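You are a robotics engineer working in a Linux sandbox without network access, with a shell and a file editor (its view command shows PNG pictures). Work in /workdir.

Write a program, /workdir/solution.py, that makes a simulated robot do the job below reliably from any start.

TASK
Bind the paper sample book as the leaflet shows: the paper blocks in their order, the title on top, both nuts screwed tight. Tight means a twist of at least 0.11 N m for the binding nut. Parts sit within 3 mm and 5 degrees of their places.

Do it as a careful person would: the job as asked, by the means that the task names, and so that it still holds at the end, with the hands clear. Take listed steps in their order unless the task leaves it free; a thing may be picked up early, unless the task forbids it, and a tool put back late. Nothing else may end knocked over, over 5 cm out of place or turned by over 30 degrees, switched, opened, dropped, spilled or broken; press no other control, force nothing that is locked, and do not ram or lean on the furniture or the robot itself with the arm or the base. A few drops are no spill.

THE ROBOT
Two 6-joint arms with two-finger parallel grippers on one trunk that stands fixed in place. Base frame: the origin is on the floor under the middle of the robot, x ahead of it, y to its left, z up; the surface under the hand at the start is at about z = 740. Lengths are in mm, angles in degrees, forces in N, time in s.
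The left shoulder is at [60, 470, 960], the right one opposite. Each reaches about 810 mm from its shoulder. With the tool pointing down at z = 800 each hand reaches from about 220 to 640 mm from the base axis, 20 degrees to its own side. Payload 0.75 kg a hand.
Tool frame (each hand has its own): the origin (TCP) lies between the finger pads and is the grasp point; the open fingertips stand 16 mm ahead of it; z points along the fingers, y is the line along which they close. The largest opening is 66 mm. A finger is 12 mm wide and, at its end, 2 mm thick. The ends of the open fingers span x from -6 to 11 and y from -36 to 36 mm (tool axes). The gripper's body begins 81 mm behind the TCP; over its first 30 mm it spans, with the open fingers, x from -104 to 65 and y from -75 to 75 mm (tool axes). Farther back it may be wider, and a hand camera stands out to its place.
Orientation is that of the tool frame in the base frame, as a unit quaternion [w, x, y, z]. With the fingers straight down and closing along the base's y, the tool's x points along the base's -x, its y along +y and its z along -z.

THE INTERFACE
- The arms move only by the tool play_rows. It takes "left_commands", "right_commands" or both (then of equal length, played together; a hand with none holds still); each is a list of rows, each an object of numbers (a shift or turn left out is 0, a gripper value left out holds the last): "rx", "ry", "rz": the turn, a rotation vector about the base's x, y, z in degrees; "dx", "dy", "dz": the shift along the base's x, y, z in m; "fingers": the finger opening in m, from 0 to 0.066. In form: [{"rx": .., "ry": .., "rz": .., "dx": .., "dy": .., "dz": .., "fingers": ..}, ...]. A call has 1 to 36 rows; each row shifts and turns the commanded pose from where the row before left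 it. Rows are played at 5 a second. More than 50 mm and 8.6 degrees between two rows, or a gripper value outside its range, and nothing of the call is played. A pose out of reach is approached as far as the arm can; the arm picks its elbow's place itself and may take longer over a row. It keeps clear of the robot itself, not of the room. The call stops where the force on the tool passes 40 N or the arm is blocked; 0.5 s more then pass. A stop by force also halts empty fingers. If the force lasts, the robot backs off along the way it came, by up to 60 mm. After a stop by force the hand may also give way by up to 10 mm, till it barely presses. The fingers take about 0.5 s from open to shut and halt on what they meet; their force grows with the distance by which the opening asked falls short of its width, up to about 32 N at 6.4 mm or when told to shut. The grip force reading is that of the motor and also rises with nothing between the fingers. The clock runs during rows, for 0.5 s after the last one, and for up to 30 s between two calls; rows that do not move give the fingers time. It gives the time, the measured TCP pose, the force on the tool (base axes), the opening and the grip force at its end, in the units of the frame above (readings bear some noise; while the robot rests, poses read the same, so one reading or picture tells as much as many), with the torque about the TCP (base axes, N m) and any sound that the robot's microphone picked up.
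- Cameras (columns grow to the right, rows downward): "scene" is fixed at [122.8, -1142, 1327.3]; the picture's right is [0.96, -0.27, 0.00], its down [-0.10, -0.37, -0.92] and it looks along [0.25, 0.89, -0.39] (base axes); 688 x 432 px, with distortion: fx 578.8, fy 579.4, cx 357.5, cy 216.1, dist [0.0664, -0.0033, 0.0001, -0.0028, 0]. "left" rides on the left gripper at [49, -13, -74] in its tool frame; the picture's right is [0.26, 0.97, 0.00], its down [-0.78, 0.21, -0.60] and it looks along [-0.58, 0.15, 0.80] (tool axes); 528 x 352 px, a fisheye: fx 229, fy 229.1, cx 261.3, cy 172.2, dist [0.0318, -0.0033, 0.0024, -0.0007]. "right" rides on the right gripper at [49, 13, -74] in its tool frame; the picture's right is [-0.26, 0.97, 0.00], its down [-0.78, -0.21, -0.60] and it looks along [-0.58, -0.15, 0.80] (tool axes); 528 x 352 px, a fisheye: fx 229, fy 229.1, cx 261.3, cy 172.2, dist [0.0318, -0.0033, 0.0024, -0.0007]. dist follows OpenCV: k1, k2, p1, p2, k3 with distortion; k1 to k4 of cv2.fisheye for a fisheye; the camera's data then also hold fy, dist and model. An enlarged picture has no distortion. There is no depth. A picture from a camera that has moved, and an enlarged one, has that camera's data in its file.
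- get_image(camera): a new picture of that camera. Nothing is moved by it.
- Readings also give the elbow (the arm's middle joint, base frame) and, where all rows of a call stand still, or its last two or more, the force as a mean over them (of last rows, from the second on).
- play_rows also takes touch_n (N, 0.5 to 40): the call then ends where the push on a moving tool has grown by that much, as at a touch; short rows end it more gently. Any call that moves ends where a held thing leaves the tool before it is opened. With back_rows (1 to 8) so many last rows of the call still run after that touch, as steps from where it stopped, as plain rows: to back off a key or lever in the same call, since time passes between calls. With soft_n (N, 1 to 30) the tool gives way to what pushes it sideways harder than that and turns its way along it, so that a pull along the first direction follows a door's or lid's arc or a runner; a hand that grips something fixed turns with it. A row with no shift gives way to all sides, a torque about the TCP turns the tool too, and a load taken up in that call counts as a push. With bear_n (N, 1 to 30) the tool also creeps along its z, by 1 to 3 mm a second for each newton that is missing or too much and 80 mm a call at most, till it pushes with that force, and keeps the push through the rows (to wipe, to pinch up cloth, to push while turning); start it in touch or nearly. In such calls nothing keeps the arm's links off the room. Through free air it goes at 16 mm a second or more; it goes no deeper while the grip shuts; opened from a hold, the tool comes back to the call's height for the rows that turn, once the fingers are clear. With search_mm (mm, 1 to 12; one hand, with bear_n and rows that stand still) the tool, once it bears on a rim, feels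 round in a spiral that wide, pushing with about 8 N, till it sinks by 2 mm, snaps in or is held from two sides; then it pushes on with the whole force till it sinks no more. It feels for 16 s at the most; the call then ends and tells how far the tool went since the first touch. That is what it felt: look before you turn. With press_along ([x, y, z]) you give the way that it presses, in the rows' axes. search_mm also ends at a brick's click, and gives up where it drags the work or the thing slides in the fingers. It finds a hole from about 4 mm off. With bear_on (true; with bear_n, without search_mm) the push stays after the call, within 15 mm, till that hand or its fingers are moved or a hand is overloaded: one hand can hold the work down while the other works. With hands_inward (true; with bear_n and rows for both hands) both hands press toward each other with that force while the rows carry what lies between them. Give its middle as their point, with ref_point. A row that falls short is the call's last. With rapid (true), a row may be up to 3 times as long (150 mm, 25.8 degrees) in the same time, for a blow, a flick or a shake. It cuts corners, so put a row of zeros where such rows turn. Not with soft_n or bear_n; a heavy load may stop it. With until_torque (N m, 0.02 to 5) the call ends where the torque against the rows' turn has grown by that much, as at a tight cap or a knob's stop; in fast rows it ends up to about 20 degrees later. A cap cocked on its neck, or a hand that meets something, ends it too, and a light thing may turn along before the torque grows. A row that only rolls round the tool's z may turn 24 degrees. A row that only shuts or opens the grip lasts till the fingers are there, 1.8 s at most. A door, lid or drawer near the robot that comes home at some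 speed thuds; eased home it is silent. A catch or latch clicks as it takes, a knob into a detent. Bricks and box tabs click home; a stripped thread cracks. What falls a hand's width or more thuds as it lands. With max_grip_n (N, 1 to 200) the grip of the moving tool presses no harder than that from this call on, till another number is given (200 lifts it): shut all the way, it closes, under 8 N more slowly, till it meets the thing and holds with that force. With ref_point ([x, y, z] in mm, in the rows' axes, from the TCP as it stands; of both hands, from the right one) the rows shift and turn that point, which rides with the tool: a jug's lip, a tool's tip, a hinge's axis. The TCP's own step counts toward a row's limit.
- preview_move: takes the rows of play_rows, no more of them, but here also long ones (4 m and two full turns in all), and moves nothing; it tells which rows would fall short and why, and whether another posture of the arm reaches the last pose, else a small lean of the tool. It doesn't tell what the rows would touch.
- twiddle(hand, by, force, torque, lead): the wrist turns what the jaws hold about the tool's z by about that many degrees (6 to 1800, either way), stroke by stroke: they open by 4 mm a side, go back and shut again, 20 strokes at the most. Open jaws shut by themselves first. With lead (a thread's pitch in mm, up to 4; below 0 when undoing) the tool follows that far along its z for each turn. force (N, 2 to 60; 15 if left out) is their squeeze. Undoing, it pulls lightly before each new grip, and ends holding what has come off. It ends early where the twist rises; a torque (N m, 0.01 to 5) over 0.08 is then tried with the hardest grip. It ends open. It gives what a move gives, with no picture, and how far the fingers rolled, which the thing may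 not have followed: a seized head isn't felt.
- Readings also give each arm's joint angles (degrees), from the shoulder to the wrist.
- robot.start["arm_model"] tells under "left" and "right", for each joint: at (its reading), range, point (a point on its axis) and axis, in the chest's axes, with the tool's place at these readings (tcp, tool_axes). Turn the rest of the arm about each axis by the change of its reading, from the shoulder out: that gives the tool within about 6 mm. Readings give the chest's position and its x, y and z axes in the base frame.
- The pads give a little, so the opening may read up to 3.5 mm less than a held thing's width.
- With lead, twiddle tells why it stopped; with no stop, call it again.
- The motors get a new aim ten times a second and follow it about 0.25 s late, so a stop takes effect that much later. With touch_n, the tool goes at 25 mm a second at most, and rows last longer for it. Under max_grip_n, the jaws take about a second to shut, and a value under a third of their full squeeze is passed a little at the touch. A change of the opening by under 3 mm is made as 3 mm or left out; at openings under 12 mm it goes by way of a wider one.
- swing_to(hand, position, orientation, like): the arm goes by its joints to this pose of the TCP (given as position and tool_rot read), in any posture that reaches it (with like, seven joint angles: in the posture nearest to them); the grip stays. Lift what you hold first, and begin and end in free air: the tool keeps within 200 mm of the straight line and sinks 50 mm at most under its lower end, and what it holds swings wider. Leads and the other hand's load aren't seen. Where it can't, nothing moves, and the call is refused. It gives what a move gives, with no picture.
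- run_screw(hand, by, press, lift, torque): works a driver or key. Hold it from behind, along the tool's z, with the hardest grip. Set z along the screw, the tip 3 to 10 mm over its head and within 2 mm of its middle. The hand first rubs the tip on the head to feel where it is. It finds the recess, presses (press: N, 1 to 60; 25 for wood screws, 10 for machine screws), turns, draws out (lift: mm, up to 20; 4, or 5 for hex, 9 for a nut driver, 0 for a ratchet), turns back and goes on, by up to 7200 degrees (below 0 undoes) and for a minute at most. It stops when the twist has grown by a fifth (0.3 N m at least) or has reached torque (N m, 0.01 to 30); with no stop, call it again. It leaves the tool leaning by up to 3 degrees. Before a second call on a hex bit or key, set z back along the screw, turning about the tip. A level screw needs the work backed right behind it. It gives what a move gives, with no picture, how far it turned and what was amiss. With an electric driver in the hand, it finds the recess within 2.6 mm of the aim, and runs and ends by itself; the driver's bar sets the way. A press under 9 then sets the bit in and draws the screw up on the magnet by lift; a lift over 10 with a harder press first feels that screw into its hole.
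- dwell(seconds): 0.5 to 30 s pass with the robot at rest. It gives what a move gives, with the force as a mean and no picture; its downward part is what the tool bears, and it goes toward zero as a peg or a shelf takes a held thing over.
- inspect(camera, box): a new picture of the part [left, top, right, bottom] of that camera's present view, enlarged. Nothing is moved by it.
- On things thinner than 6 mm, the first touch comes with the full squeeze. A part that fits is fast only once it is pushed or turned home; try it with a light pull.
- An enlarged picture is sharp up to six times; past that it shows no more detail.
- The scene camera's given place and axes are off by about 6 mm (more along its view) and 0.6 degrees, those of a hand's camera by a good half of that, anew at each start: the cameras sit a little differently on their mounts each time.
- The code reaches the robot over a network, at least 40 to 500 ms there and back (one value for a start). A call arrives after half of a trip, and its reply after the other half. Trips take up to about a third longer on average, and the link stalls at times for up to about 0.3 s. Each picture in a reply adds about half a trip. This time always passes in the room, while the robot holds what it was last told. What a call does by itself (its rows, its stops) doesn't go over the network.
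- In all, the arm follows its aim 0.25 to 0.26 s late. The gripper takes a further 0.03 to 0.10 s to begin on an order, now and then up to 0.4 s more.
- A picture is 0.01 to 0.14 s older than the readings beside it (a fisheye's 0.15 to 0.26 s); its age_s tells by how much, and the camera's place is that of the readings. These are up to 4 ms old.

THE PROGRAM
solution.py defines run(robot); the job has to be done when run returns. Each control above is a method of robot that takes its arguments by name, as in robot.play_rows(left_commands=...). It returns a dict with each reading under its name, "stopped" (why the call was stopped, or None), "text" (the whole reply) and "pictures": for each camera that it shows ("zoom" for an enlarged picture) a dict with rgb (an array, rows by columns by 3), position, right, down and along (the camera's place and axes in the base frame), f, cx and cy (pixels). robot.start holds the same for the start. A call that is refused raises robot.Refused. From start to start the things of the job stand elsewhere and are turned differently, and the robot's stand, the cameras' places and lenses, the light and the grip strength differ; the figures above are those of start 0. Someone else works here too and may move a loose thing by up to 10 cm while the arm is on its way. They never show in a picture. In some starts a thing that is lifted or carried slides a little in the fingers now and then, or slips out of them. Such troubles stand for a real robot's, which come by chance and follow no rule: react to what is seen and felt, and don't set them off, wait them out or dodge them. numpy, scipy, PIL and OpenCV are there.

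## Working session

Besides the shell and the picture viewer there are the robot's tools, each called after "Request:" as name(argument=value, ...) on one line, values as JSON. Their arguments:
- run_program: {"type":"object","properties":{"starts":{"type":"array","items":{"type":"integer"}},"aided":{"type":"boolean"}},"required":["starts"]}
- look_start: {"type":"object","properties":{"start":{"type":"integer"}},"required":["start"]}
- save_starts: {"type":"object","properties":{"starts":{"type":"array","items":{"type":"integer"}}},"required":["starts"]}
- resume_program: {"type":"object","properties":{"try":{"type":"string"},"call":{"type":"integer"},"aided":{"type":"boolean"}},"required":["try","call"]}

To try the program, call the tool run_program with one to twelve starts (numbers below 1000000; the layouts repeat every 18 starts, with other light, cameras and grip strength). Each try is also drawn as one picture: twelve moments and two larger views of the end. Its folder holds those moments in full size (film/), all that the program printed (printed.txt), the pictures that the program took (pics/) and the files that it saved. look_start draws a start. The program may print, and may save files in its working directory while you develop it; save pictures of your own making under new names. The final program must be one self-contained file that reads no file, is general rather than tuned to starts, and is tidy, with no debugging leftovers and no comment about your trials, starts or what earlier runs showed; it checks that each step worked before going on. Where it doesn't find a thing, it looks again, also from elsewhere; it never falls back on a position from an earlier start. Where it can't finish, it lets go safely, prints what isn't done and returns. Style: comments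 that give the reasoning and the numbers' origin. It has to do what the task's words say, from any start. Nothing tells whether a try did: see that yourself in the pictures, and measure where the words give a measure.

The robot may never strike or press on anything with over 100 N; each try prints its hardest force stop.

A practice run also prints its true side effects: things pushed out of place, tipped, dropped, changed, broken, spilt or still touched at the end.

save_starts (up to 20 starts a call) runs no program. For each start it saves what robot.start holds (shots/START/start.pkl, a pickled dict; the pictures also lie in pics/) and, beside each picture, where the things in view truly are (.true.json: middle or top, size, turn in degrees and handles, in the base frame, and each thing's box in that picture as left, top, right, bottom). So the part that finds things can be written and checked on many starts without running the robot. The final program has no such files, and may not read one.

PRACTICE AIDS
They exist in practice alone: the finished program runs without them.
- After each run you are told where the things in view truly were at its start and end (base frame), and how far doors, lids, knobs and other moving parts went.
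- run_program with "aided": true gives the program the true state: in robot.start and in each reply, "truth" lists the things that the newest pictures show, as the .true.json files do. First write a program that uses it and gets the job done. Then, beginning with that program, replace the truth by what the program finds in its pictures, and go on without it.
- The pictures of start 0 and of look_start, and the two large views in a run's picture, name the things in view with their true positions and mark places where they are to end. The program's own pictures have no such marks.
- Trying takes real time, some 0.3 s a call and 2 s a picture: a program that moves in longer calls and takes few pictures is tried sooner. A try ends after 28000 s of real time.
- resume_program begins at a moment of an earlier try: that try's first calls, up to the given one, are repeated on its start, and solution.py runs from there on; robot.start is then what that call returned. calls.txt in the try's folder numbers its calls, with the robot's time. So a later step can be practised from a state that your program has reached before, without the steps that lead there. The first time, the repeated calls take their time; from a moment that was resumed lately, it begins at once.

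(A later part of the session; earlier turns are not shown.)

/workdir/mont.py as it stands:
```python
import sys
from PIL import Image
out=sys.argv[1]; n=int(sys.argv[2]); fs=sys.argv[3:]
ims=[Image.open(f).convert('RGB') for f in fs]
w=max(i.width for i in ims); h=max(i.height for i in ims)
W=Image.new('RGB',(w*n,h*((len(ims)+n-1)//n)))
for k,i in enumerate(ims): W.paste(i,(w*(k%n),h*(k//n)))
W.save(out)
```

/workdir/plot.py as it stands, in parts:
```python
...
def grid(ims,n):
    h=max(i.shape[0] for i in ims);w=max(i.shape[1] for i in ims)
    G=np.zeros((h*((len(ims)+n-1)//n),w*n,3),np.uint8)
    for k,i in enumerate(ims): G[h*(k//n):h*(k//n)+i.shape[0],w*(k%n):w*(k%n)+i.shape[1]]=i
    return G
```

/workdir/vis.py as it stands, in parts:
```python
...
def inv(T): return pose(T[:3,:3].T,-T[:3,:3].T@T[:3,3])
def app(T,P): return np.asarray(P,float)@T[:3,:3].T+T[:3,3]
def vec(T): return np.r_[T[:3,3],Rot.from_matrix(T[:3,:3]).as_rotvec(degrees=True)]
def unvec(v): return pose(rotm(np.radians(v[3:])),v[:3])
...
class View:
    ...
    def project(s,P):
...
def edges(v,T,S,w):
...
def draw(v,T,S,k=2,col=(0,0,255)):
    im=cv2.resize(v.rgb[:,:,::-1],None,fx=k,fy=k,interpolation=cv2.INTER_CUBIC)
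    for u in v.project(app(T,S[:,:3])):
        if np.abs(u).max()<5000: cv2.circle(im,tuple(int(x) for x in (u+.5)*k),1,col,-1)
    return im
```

```bash
cd /workdir && ls && cat kin.py && cat vis.py
```

```text
__pycache__
an1.py
an10.py
an11.py
an12.py
an2.py
an3.py
an4.py
an5.py
an6.py
an7.py
an8.py
an9.py
kin.py
mont.py
mounts.pkl
obs.pkl
pics
plot.py
runs
shots
solution.py
start0
t.py
view
vis.py
import numpy as np
from scipy.spatial.transform import Rotation as Rot
IDX=[0,1,3,4,5,6]
def rotm(v): return Rot.from_rotvec(v).as_matrix()
def quat_R(q): return Rot.from_quat([q[1],q[2],q[3],q[0]]).as_matrix()
class Chain:
    def __init__(s,m,chest=(0,0,960)):
        s.q0=np.array(m['at'])[IDX]; s.pt=np.array(m['point'])[IDX]+chest
        s.ax=np.array(m['axis'])[IDX]; s.ax/=np.linalg.norm(s.ax,axis=1)[:,None]
        s.p=np.array(m['tcp'])+chest; s.R=Rot.from_matrix(np.array(m['tool_axes']).T).as_matrix()
    def fk(s,q,jac=False):
        R=np.eye(3); t=np.zeros(3); A=[];P=[]
        for i in range(6):
            A.append(R@s.ax[i]); P.append(R@s.pt[i]+t)
            Ri=rotm(s.ax[i]*np.radians(q[i]-s.q0[i]))
            t=t+R@(s.pt[i]-Ri@s.pt[i]); R=R@Ri
        p=R@s.p+t; R=R@s.R
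        if jac:
            A=np.array(A);P=np.array(P)
            return p,R,np.vstack([np.cross(A,p-P).T*np.pi/180,A.T])
        return p,R
    def ik(s,p,R,q):
        q=np.array(q,float)
        for _ in range(30):
            pp,RR,J=s.fk(q,True)
            e=np.r_[p-pp,Rot.from_matrix(R@RR.T).as_rotvec(degrees=True)]
            d=np.linalg.solve(J,e); d*=min(1,15/max(1e-9,np.abs(d).max())); q+=d
            if np.abs(d).max()<1e-6: break
        return q
import numpy as np, cv2
from scipy import ndimage
from scipy.spatial.transform import Rotation as Rot
def rotm(v): return Rot.from_rotvec(v).as_matrix()
def pose(R=None,p=(0,0,0)):
    T=np.eye(4)
    if R is not None: T[:3,:3]=R
    T[:3,3]=p; return T
def inv(T): return pose(T[:3,:3].T,-T[:3,:3].T@T[:3,3])
def app(T,P): return np.asarray(P,float)@T[:3,:3].T+T[:3,3]
def vec(T): return np.r_[T[:3,3],Rot.from_matrix(T[:3,:3]).as_rotvec(degrees=True)]
def unvec(v): return pose(rotm(np.radians(v[3:])),v[:3])
def flat(x,y,z,yaw): return pose(rotm([0,0,np.radians(yaw)]),(x,y,z))
class View:
    def __init__(s,p):
        s.rgb=p['rgb']; s.h,s.w=s.rgb.shape[:2]
        s.T=pose(Rot.from_matrix(np.array([p['right'],p['down'],p['along']]).T).as_matrix(),p['position'])
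        s.f=np.array([p['f'],p.get('fy',p['f'])]); s.c=np.array([p['cx'],p['cy']])
        s.model=p.get('model'); s.k=p.get('dist'); s._f=None
    def project(s,P):
        P=np.asarray(P,float)
        if s.model=='fisheye':
            r=np.hypot(P[...,0],P[...,1])+1e-9; t=np.arctan2(r,P[...,2]); k=s.k
            xy=P[...,:2]*(t*(1+k[0]*t**2+k[1]*t**4+k[2]*t**6+k[3]*t**8)/r)[...,None]
        else:
            xy=P[...,:2]/np.maximum(P[...,2:],1e-3)
            if s.model:
                k=s.k; x,y=xy[...,0],xy[...,1]; r2=x*x+y*y; g=1+k[0]*r2+k[1]*r2*r2
                xy=np.stack([x*g+2*k[2]*x*y+k[3]*(r2+2*x*x),y*g+k[2]*(r2+2*y*y)+2*k[3]*x*y],-1)
        return xy*s.f+s.c
    def feat(s):
        if s._f is None:
            L=np.log(s.rgb.astype(np.float32)+12)
            m=L.mean(2,keepdims=True); s._f=L-0.7*m
        return s._f
def seg(a,b,step=3.):
    a,b=np.array(a,float),np.array(b,float); L=np.linalg.norm(b-a); n=max(2,int(L/step))
    t=(np.arange(n)+.5)/n
    return np.hstack([a+t[:,None]*(b-a),np.tile((b-a)/L,(n,1))])
def ring(c,r,n=24):
    a=np.arange(n)*2*np.pi/n; u=np.c_[np.cos(a),np.sin(a),0*a]
    return np.hstack([c+r*u,np.c_[-u[:,1],u[:,0],0*a]])
def slab(eye,a,b,z1,z0,step=3.):
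    out=[]
    for sx in(-1,1):
        z=z0 if eye[0]*sx>a else z1; out.append(seg((sx*a,-b+2,z),(sx*a,b-2,z),step))
        z=z0 if eye[1]*sx>b else z1; out.append(seg((-a+2,sx*b,z),(a-2,sx*b,z),step))
    return np.vstack(out)
def rod(eye,x,y,r,z0,z1,step=2.):
    d=np.array([eye[0]-x,eye[1]-y]); D=np.linalg.norm(d); a0=np.arctan2(d[1],d[0]); h=np.arccos(min(1,r/D))
    return np.vstack([seg((x+r*np.cos(a),y+r*np.sin(a),z0),(x+r*np.cos(a),y+r*np.sin(a),z1),step) for a in(a0-h,a0+h)])
def edges(v,T,S,w):
    P=app(T,S[:,:3]); u=v.project(P); t=v.project(P+0.1*S[:,3:6]@T[:3,:3].T)-u
    t/=np.linalg.norm(t,axis=1,keepdims=True)+1e-12; n=np.c_[-t[:,1],t[:,0]]
    d=np.arange(-w-2,w+2.01,.5); F=v.feat(); prof=0
    for o in(-1.5,0,1.5):
        g=(u[:,None]+d[None,:,None]*n[:,None]+o*t[:,None]).astype(np.float32)
        prof=prof+cv2.remap(F,g[...,0],g[...,1],cv2.INTER_LINEAR,borderMode=cv2.BORDER_REPLICATE)/3
    G=np.linalg.norm(ndimage.gaussian_filter1d(prof,1.5,axis=1,order=1),axis=2)*2
    peak=np.zeros_like(G,bool); peak[:,3:-3]=(G[:,3:-3]>=G[:,2:-4])&(G[:,3:-3]>G[:,4:-2])
    i=np.clip(np.argmax(G*peak*np.exp(-.5*(d/w)**2),1),1,len(d)-2); k=np.arange(len(i))
    a,b,c=G[k,i-1],G[k,i],G[k,i+1]
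    off=d[i]+.25*(a-c)/np.minimum(a-2*b+c,-1e-9)
    ok=(b>.03)&peak[k,i]&(u>3).all(1)&(u<[v.w-4,v.h-4]).all(1)&(P[:,2]>5)
    return u+off[:,None]*n,n,ok
def fit(v,T,model,widths=(12,8,5,3,2,2)):
    for w in widths:
        S=model(inv(T)[:3,3]); m,n,ok=edges(v,T,S,w); P=S[ok,:3]; m=m[ok]; n=n[ok]
        for it in range(4):
            res=lambda T:((v.project(app(T,P))-m)*n).sum(1)
            r=res(T); J=np.array([(res(T@unvec(e*.01))-r)/.01 for e in np.eye(6)]).T
            W=1/(1+(r/(w/5))**2)**(2 if it else 1)
            H=J.T@(J*W[:,None]); T=T@unvec(-np.linalg.solve(H+1e-3*np.eye(6),J.T@(W*r)))
    return T,res(T),ok,S
def draw(v,T,S,k=2,col=(0,0,255)):
    im=cv2.resize(v.rgb[:,:,::-1],None,fx=k,fy=k,interpolation=cv2.INTER_CUBIC)
    for u in v.project(app(T,S[:,:3])):
        if np.abs(u).max()<5000: cv2.circle(im,tuple(int(x) for x in (u+.5)*k),1,col,-1)
    return im
```

```bash
cd /workdir && cat solution.py && cat an12.py && cat an8.py
```

```text
import numpy as np, sys, pickle, json
sys.path.insert(0,'/workdir')
from kin import *
from vis import pose,inv,vec
class Arm:
    def __init__(s,robot,h):
        s.robot=robot; s.h=h; s.c=Chain(robot.start['arm_model'][h]); s.take(robot.start)
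    def take(s,r):
        s.r=r; h=s.h; q=np.array(r[h+'_joint angles'])[IDX]
        p,R,J=s.c.fk(q,True)
        e=np.r_[np.array(r[h+'_position'])-p,Rot.from_matrix(quat_R(r[h+'_tool_rot'])@R.T).as_rotvec(degrees=True)]
        w=1/np.array([.08,.08,.08,.04,.04,.04])
        s.q=q+np.linalg.lstsq(np.vstack([J*w[:,None],np.eye(6)/.04]),np.r_[e*w,np.zeros(6)],rcond=None)[0]
    def send(s,qc,n=1,extra=0):
        rows=[]; p0,R0=s.c.fk(s.qc)
        for i in range(n):
            p,R=s.c.fk(s.qc+(qc-s.qc)*(i+1)/n); d=(p-p0)/1000; w=Rot.from_matrix(R@R0.T).as_rotvec(degrees=True); p0,R0=p,R
            rows.append(dict(dx=d[0],dy=d[1],dz=d[2],rx=w[0],ry=w[1],rz=w[2]))
        s.qc=qc.copy(); s.take(s.robot.play_rows(**{s.h+'_commands':rows+[{}]*extra}))
    def lags(s):
        p,R=s.c.fk(s.q); reach=np.hypot(*(p-100*R[:,2]-s.c.pt[0])[:2])
        return np.array([-.13,.3,0,-.2,-.22,-.2]),np.array([.1,reach*.0038,.95,.2,.2,.17])
def run(robot):
    log=[]; rng=np.random.default_rng(0)
    a=Arm(robot,'left')
    R=rotm([-.2,0,0])@rotm([0,0,np.pi/2])@rotm([0,np.pi,0]); p=np.array([370.,20,860])
    q4=Rot.from_matrix(R).as_quat()
    a.take(robot.swing_to(hand='left',position=list(p),orientation=[q4[3],*q4[:3]])); a.qc=a.c.ik(p,R,a.q)
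    for trial in range(8):
        pt=p+np.r_[rng.uniform(-10,10,2),-25]
        qt=a.c.ik(pt+[-30,0,30],R,a.q); up,dn=a.lags(); a.send(qt-np.where(qt>a.q,up,dn),4)
        qt=a.c.ik(pt,R,a.q); a.send(qt-np.where(qt>a.q,up,dn),5,1)
        def err():
            pp,RR,J=a.c.fk(a.q,True); return np.r_[pt-pp,Rot.from_matrix(R@RR.T).as_rotvec(degrees=True)],J
        mid=(up+dn)/2; half=(dn-up)/2
        for it in range(8):
            e,J=err(); log.append(dict(trial=trial,it=it,e=e,q=a.q.copy(),qc=a.qc.copy()))
            dq=np.zeros(6); dq[3:]=np.linalg.solve(J[[0,1,5]][:,3:],e[[0,1,5]])
            qc=a.qc.copy()
            if it==0: qc[1:3]=(a.q-mid)[1:3]; qc[0]=(a.q-mid)[0]
            for j in (3,4,5):
                if abs(dq[j])>.08:
                    if trial%2==0: qc[j]=a.q[j]+dq[j]-(up[j] if dq[j]>0 else dn[j])
                    else: qc[j]+=dq[j]
            log[-1]['dq']=dq
            a.send(qc,1,1)
        e,J=err(); log.append(dict(trial=trial,it=8,e=e,q=a.q.copy(),qc=a.qc.copy(),dq=np.zeros(6)))
        qc=a.qc.copy(); qc[1]=a.q[1]+.4-up[1]; a.send(qc,2,1)
        e,J=err(); log.append(dict(trial=trial,it=9,e=e,q=a.q.copy(),qc=a.qc.copy(),dq=np.zeros(6)))
    pickle.dump(log,open('log.pkl','wb'))
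import pickle
from plot import *
from vis import *
from scipy.optimize import least_squares
np.set_printoptions(precision=3,suppress=True,linewidth=200)
M=pickle.load(open('mounts.pkl','rb'))
def fing(g,w):
    xa,xb,t,ax,ay,bx,by,dy=g; out=[]
    for s in(-1,1):
        y=w/2+dy; m=np.array([1,s,1,1,s,1])
        out+=[seg((xa+1,y,16),(xb-1,y,16),.8)[:8]*m,seg((xa-ax*2,y+ay*2,14),(xa-ax*24,y+ay*24,-8),1.5)[:14]*m,seg((xb+bx*2,y+t+by*2,14),(xb+bx*20,y+t+by*20,-4),1.2)[:14]*m]
    return np.vstack(out)
g=np.array([-.6,9.1,1,.36,.08,.4,.4,0]); D=[]
for s in (4,12):
    for l in pickle.load(open(f'runs/007_start{s}/log.pkl','rb')):
        if l['tag']=='fing' and l['r2']['grip_width']>10:
            v=View(l['pic']); v._f=((v.rgb.astype(np.float32)/255)**2.2)*6; D.append((v,(s,l['h']),l['r2']['grip_width']))
K=list(M); x=np.r_[g,np.zeros(24)]
def T(x,k): i=K.index(k); return inv(M[k]@unvec(x[8+6*i:14+6*i]))
for w in (16,12,8,6,4,3,2,2):
    E=[edges(v,T(x,k),fing(x[:8],o),w) for v,k,o in D]
    f=lambda x:np.concatenate([((v.project(app(T(x,k),fing(x[:8],o)[:,:3]))-m)*n).sum(1)[ok]/(w/8) for (v,k,o),(m,n,ok) in zip(D,E)])
    from scipy.optimize import least_squares
    def ff(x):
        r=f(x); return np.r_[r/np.sqrt(1+r*r),x[8:]/np.tile([.5,.5,.7,.2,.2,.2],4),x[7]/.3]
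    x=least_squares(ff,x,max_nfev=10).x
    print(w,x[:8],np.median(abs(f(x)))*w/8)
for i,k in enumerate(K): print(k,x[8+6*i:14+6*i],vec(inv(T(x,k))))
cv2.imwrite('view/a.png',grid([draw(v,T(x,k),fing(x[:8],o),1) for v,k,o in [D[0],D[4],D[7]]],3))
import pickle,json,sys
from kin import Chain,IDX,quat_R
from plot import *
from vis import *
from scipy.optimize import least_squares
np.set_printoptions(precision=2,suppress=True,linewidth=200)
def mk(name):
    if name=='back cover':
        return lambda eye:np.vstack([slab(eye,63.5,30,3,0)]+[rod(eye,s*40,18,2.85,8,42) for s in(-1,1)]+[ring(np.array([s*40,18,56.3]),2,16) for s in(-1,1)])
    a,b,t=(63.5,30,3) if 'front' in name else (62.5,29,8)
    return lambda eye:np.vstack([slab(eye,a,b,t,0)]+[ring(np.array([s*40,18,t]),3.6,20) for s in(-1,1)])
def torques(c,q):
    p,R,J=c.fk(q,True); m=p-100*R[:,2]
    # gravity moment arms of a mass in the hand
    Jz=J[2]*180/np.pi+np.array([np.cross(J[3:,i],m-p)[2] for i in range(6)])
    return -Jz
OBS={}
for s in (4,12):
  log=pickle.load(open(f'runs/006_start{s}/log.pkl','rb')); st=pickle.load(open(f'shots/{s}/start.pkl','rb'))
  tr={t['name']:t for t in json.load(open(f'shots/{s}/pics/000_scene.true.json'))['things'] if 'block' in t['name'] or t['name'].endswith('cover')}
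  names=list(tr)
  for h in ('left','right'):
    c=Chain(st['arm_model'][h]); L=[l for l in log if l['h']==h]; V=[View(l['pic']) for l in L]
    Xs=[inv(pose(quat_R(l['r2']['tool_rot']),l['r2']['position']))@v.T for l,v in zip(L,V)]
    X=pose(Rot.from_matrix([x[:3,:3] for x in Xs]).mean().as_matrix(),np.mean([x[:3,3] for x in Xs],0))
    Q=[]
    for l,v in zip(L,V):
        T=v.T@inv(X); Q.append(c.ik(T[:3,3],T[:3,:3],l['qc']))
    G=[torques(c,q) for q in Q]
    def cam(x,k):
        p,R=c.fk(Q[k]+x[:6]+x[12:18]*G[k]/np.array([1,400,250,50,50,1])); return pose(R,p)@X@unvec(x[6:12])
    def obj(x,n):
        i=names.index(n); t=tr[n]; d=x[18+3*i:21+3*i]; return flat(t['centre'][0]+d[0],t['centre'][1]+d[1],t['foot_top_z'][0],t['yaw']+d[2])
    x=np.zeros(18+21); obs={}
    for rep in range(3):
        for k,v in enumerate(V):
            for n in names:
                if (k,n) in obs: continue
                T=inv(cam(x,k))@obj(x,n); m=mk(n)
                P=app(T,m(inv(T)[:3,3])[:,:3]); u=v.project(P)
                if (P[:,2]<20).any() or ((u>0)&(u<528)).all(1).mean()<.8 or np.linalg.norm(T[:3,3])>300: continue
                best=None
                for dx in ((-12,0,12) if rep==0 else (0,)):
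                  for dy in ((-12,0,12) if rep==0 else (0,)):
                    T0=pose(None,np.array([dx,dy,0])*T[2,3]/v.f[0])@T
                    try: T1,r,ok,S=fit(v,T0,m,(14,10,6,3,2) if rep==0 else (6,4,3,2))
                    except Exception as e: continue
                    sc=(abs(r)<.8).sum()/len(S)
                    if best is None or sc>best[0]: best=(sc,T1)
                if best and best[0]>.68: obs[k,n]=best[1]
        def res(x,full=False):
            r=np.array([vec(inv(obj(x,n))@cam(x,k)@T) for (k,n),T in obs.items()])
            if full: return r
            return np.r_[(r/[.3,.3,.5,.4,.3,.15]).ravel(),x/np.r_[[2]*6,[3]*3,[.4]*3,[1]*6,[.4,.4,.4]*7]]
        sol=least_squares(res,x,loss='soft_l1',max_nfev=12); x=sol.x
    r=res(x,True); print(s,h,len(obs),'X',vec(X)); print('  off',x[:6],'mount',x[6:12],'flex',x[12:18]); print('  mad',np.median(abs(r),0)*1.48,'raw',np.median(abs(res(0*x,True)),0))
    OBS[s,h]=dict(obs=obs,Q=Q,G=G,x=x,X=X,r=r)
pickle.dump(OBS,open('obs.pkl','wb'))
```

View /workdir/start0/pics/000_scene.png

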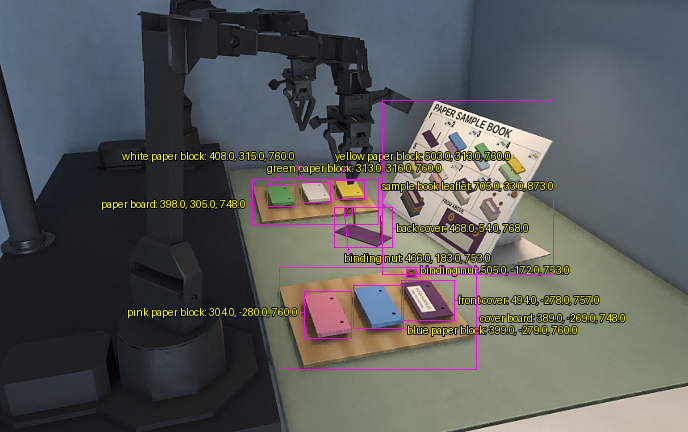

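```bash
cd /workdir && python mont.py view/a.png 2 start0/pics/000_left.png start0/pics/000_right.png shots/5/pics/000_left.png shots/5/pics/000_right.png && ls runs runs/007_start4 | head -40; ls view
```

```text
runs:
002_start6
003_start0
004_start4
005_start4
006_start12
006_start4
007_start12
007_start4
008_start4

runs/007_start4:
calls.txt
film
film.png
log.pkl
pics
printed.txt
solution.py
a.png
b.png
scenes0.png
scenes1.png
scenes2.png
```

View /workdir/view/a.png

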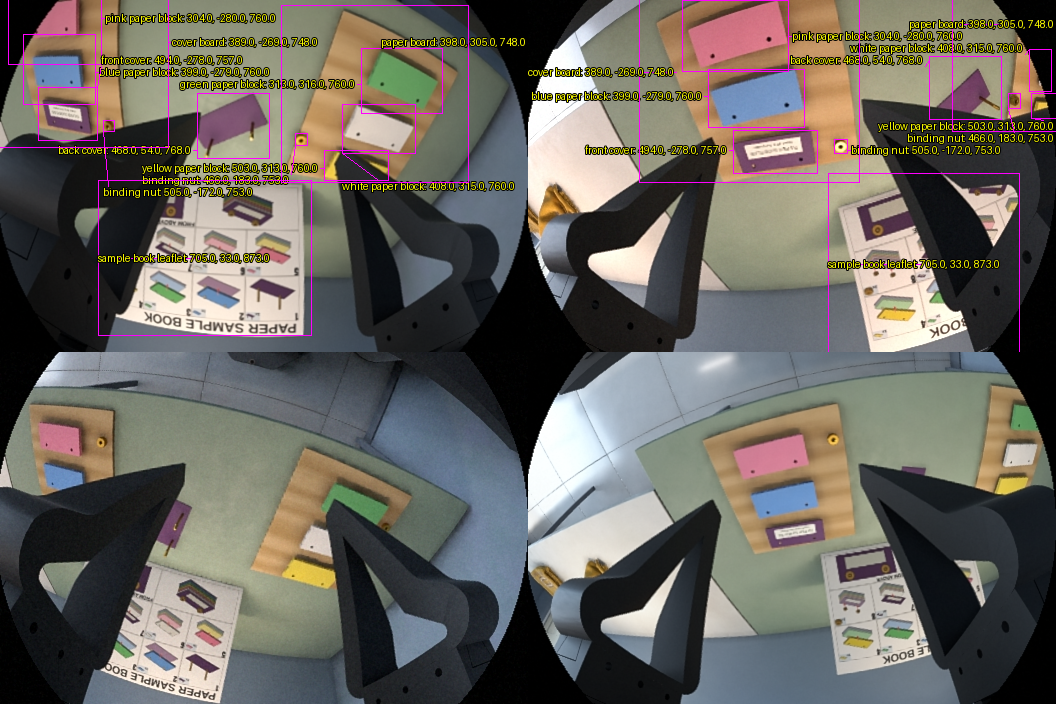

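```bash
cd /workdir && cat > an13.py <<'E'
import pickle
from plot import *
from vis import *
from scipy.optimize import least_squares
np.set_printoptions(precision=3,suppress=True,linewidth=200)
M=pickle.load(open('mounts.pkl','rb'))
def sg(a,b,n):
    a,b=np.array(a,float),np.array(b,float); L=np.linalg.norm(b-a); t=(np.arange(n)+.5)/n
    return np.hstack([a+t[:,None]*(b-a),np.tile((b-a)/L,(n,1))])
def fing(g,w):
    xa,xb,t,ax,ay,bx,by,dy=g; out=[]
    for s in(-1,1):
        y=w/2+dy; m=np.array([1,s,1,1,s,1])
        out+=[sg((xa+1.5,y,16),(xb-1.5,y,16),8)*m,sg((xa-ax*2,y+ay*2,14),(xa-ax*22,y+ay*22,-6),14)*m,sg((xb+bx*2,y+t+by*2,14),(xb+bx*20,y+t+by*20,-4),14)*m]
    return np.vstack(out)
g=np.array([0,8.8,1.5,.425,.125,.1,.625,0]); D=[]
for s in (4,12):
    for l in pickle.load(open(f'runs/007_start{s}/log.pkl','rb')):
        if l['tag']=='fing':
            v=View(l['pic']); v._f=((v.rgb.astype(np.float32)/255)**2.2)*6; D.append((v,(s,l['h']),l['r2']['grip_width']))
print([(k,o) for v,k,o in D])
K=list(M); x=np.r_[g,np.zeros(24)]
def T(x,k): i=K.index(k); return inv(M[k]@unvec(x[8+6*i:14+6*i]))
cv2.imwrite('view/a.png',grid([draw(v,T(x,k),fing(x[:8],o),1) for v,k,o in [D[0],D[1],D[2],D[4],D[9],D[15]]],3))
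E
OMP_NUM_THREADS=1 timeout 100 python an13.py
```

```text
[((4, 'left'), 65.9), ((4, 'right'), 65.9), ((4, 'left'), 44.9), ((4, 'right'), 44.9), ((4, 'left'), 19.9), ((4, 'right'), 19.9), ((4, 'left'), 0.0), ((4, 'right'), 0.0), ((12, 'left'), 65.9), ((12, 'right'), 65.9), ((12, 'left'), 45.0), ((12, 'right'), 45.0), ((12, 'left'), 19.9), ((12, 'right'), 19.9), ((12, 'left'), 0.0), ((12, 'right'), 0.0)]
```

View /workdir/view/a.png

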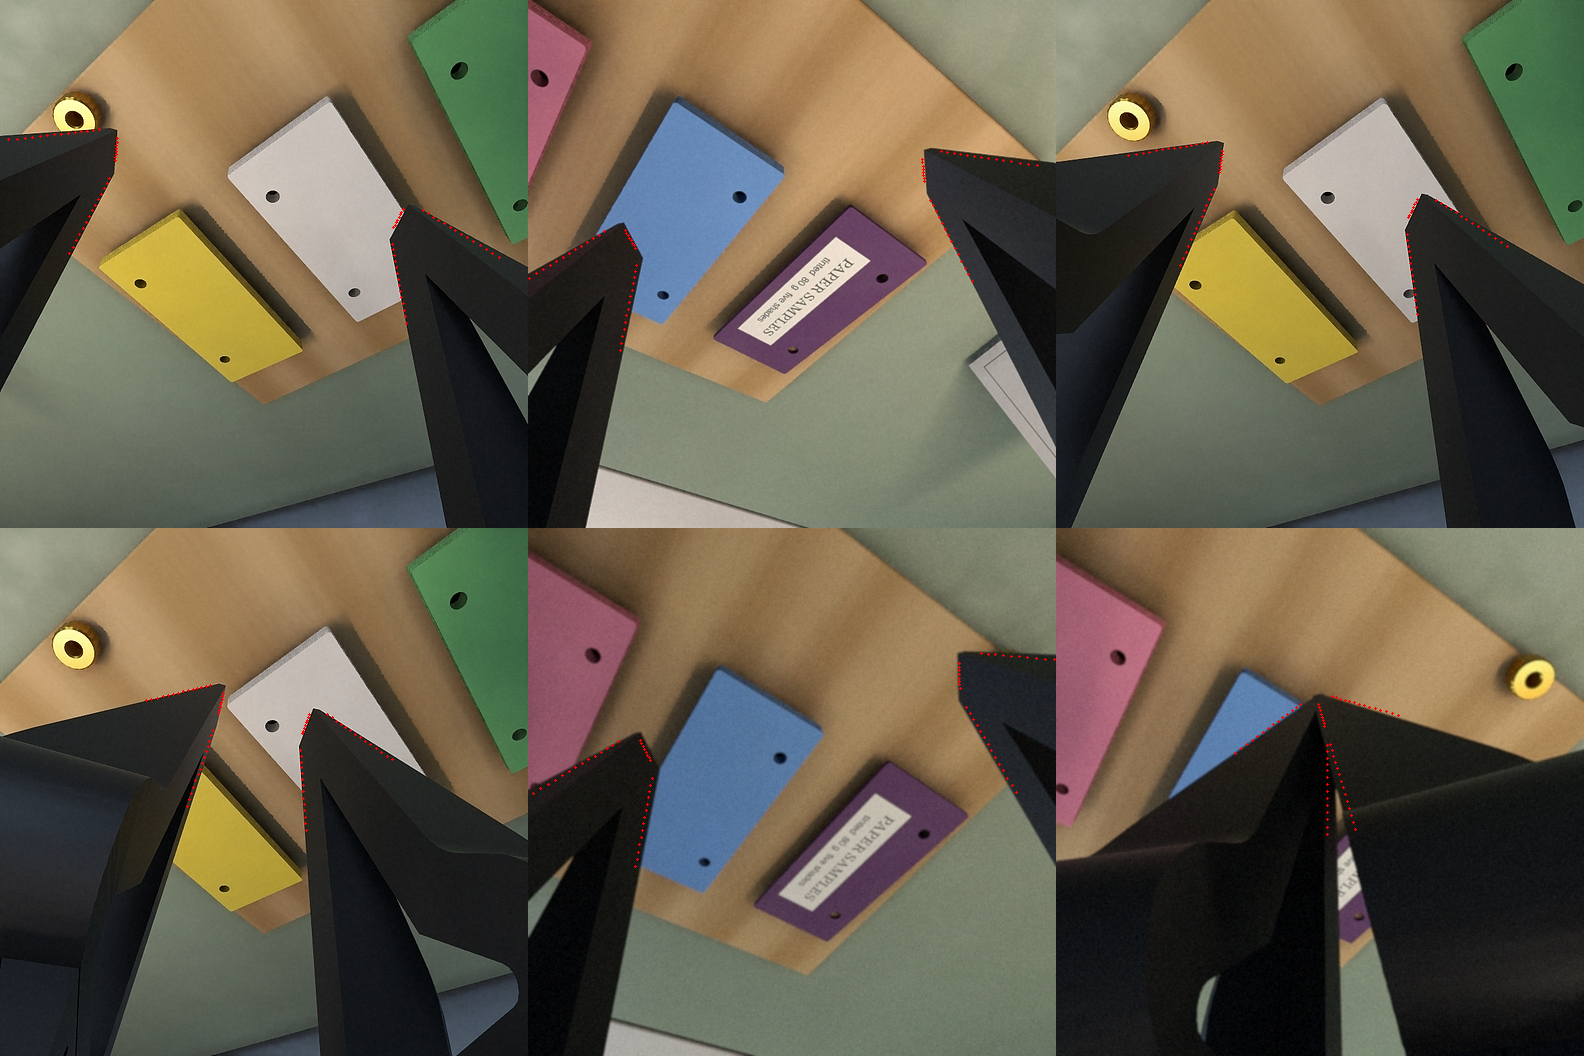

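```bash
cd /workdir && cat > an13.py <<'E'
import pickle
from plot import *
from vis import *
from scipy.optimize import least_squares
np.set_printoptions(precision=3,suppress=True,linewidth=200)
M=pickle.load(open('mounts.pkl','rb'))
def sg(a,b,n):
    a,b=np.array(a,float),np.array(b,float); L=np.linalg.norm(b-a); t=(np.arange(n)+.5)/n
    return np.hstack([a+t[:,None]*(b-a),np.tile((b-a)/L,(n,1))])
def fing(g,w):
    xa,ax,ay,dy,sl,dz=g; out=[]
    for s in(-1,1):
        y=w/2+dy; m=np.array([1,s,1,1,s,1])
        out+=[sg((xa+2,y+2*sl,16+dz),(xa+7,y+7*sl,16+dz),10)*m,sg((xa-ax*2,y+ay*2,14+dz),(xa-ax*22,y+ay*22,-6+dz),20)*m]
    return np.vstack(out)
g=np.array([0.3,.425,.125,-.3,0,0]); D=[]; n=len(g)
for s in (4,12):
    for l in pickle.load(open(f'runs/007_start{s}/log.pkl','rb')):
        if l['tag']=='fing' and l['r2']['grip_width']>10:
            v=View(l['pic']); v._f=((v.rgb.astype(np.float32)/255)**2.2)*6; D.append((v,(s,l['h']),l['r2']['grip_width']))
K=list(M); x=np.r_[g,np.zeros(24)]
def T(x,k): i=K.index(k); return inv(M[k]@unvec(x[n+6*i:n+6+6*i]))
for w in (8,6,4,3,2,2):
    E=[edges(v,T(x,k),fing(x[:n],o),w) for v,k,o in D]
    f=lambda x:np.concatenate([((v.project(app(T(x,k),fing(x[:n],o)[:,:3]))-m)*nn).sum(1)[ok]/(w/8) for (v,k,o),(m,nn,ok) in zip(D,E)])
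    def ff(x):
        r=f(x); return np.r_[r/np.sqrt(1+r*r/4),x[n:]/np.tile([.3,.3,.5,.15,.15,.15],4),x[3]/1,x[5]/.1]
    x=least_squares(ff,x,max_nfev=10).x
    print(w,x[:n],np.median(abs(f(x)))*w/8)
for i,k in enumerate(K): print(k,x[n+6*i:n+6+6*i],vec(inv(T(x,k))),vec(M[k]))
for (v,k,o),(m,nn,ok) in zip(D,E):
    r=((v.project(app(T(x,k),fing(x[:n],o)[:,:3]))-m)*nn).sum(1); r[~ok]=np.nan
    print(k,o,np.round([np.nanmedian(r[a:b]) for a,b in((0,5),(5,10),(10,20),(20,30),(30,35),(35,40),(40,50),(50,60))],2))
cv2.imwrite('view/a.png',grid([draw(v,T(x,k),fing(x[:n],o),2) for v,k,o in [D[0],D[7]]],2))
E
OMP_NUM_THREADS=1 timeout 200 python an13.py
```

```text
8 [-1.381  0.357  0.1   -0.078  0.004 -0.005] 0.09414489702726986
6 [-1.336  0.358  0.101 -0.095  0.005 -0.01 ] 0.07706197805489985
4 [-1.315  0.359  0.101 -0.1    0.005 -0.013] 0.0653464427363104
3 [-1.3    0.36   0.101 -0.102  0.006 -0.014] 0.0592600260350485
2 [-1.278  0.361  0.102 -0.103  0.006 -0.015] 0.056424063381378876
2 [-1.277  0.361  0.102 -0.103  0.006 -0.015] 0.055998419358902755
(4, 'left') [-0.366 -0.293  1.061  0.02   0.131 -0.064] [ 48.336 -13.779 -75.893 -31.335 -24.428  72.162] [ 48.824 -13.523 -76.914 -31.29  -24.536  72.262]
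(4, 'right') [-0.437  0.332 -0.035 -0.001  0.045 -0.045] [ 49.467  14.542 -71.201 -25.541 -33.376 100.682] [ 49.593  15.026 -70.975 -25.518 -33.401 100.739]
(12, 'left') [-0.445 -0.914  0.76   0.054  0.101 -0.042] [ 44.905 -16.677 -68.343 -31.321 -23.622  72.39 ] [ 44.747 -16.18  -69.5   -31.316 -23.732  72.455]
(12, 'right') [-0.044  0.718 -1.641 -0.039 -0.136  0.02 ] [ 45.512   8.57  -70.048 -25.396 -33.523 100.723] [ 45.115   8.505 -68.302 -25.478 -33.395 100.67 ]
(4, 'left') 65.9 [ 0.01  0.01 -0.07  0.03 -0.05  0.01 -0.04 -0.04]
(4, 'right') 65.9 [ 0.1  -0.02  0.02 -0.    0.01 -0.02 -0.02 -0.  ]
(4, 'left') 44.9 [-0.    0.02 -0.01  0.02 -0.04  0.01 -0.01  0.01]
(4, 'right') 44.9 [ 0.06 -0.05  0.04 -0.03  0.01 -0.   -0.02  0.02]
(4, 'left') 19.9 [ 0.01  0.07  0.   -0.   -0.02  0.04 -0.01  0.04]
(4, 'right') 19.9 [ 0.03 -0.07 -0.01 -0.04  0.   -0.06 -0.    0.05]
(12, 'left') 65.9 [ 0.1   0.12 -0.15 -0.08 -0.12 -0.12  0.13  0.01]
(12, 'right') 65.9 [ 0.37  0.04 -0.02 -0.11  0.04 -0.04  0.08  0.09]
(12, 'left') 45.0 [-0.18 -0.09  0.16  0.2   0.14  0.23 -0.11 -0.19]
(12, 'right') 45.0 [-0.08 -0.23  0.17  0.11  0.2   0.12 -0.18 -0.18]
(12, 'left') 19.9 [ 0.08  0.13  0.05 -0.02 -0.03  0.04  0.12  0.05]
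(12, 'right') 19.9 [ 0.09 -0.03 -0.03 -0.12 -0.09 -0.18  0.01  0.1 ]
```

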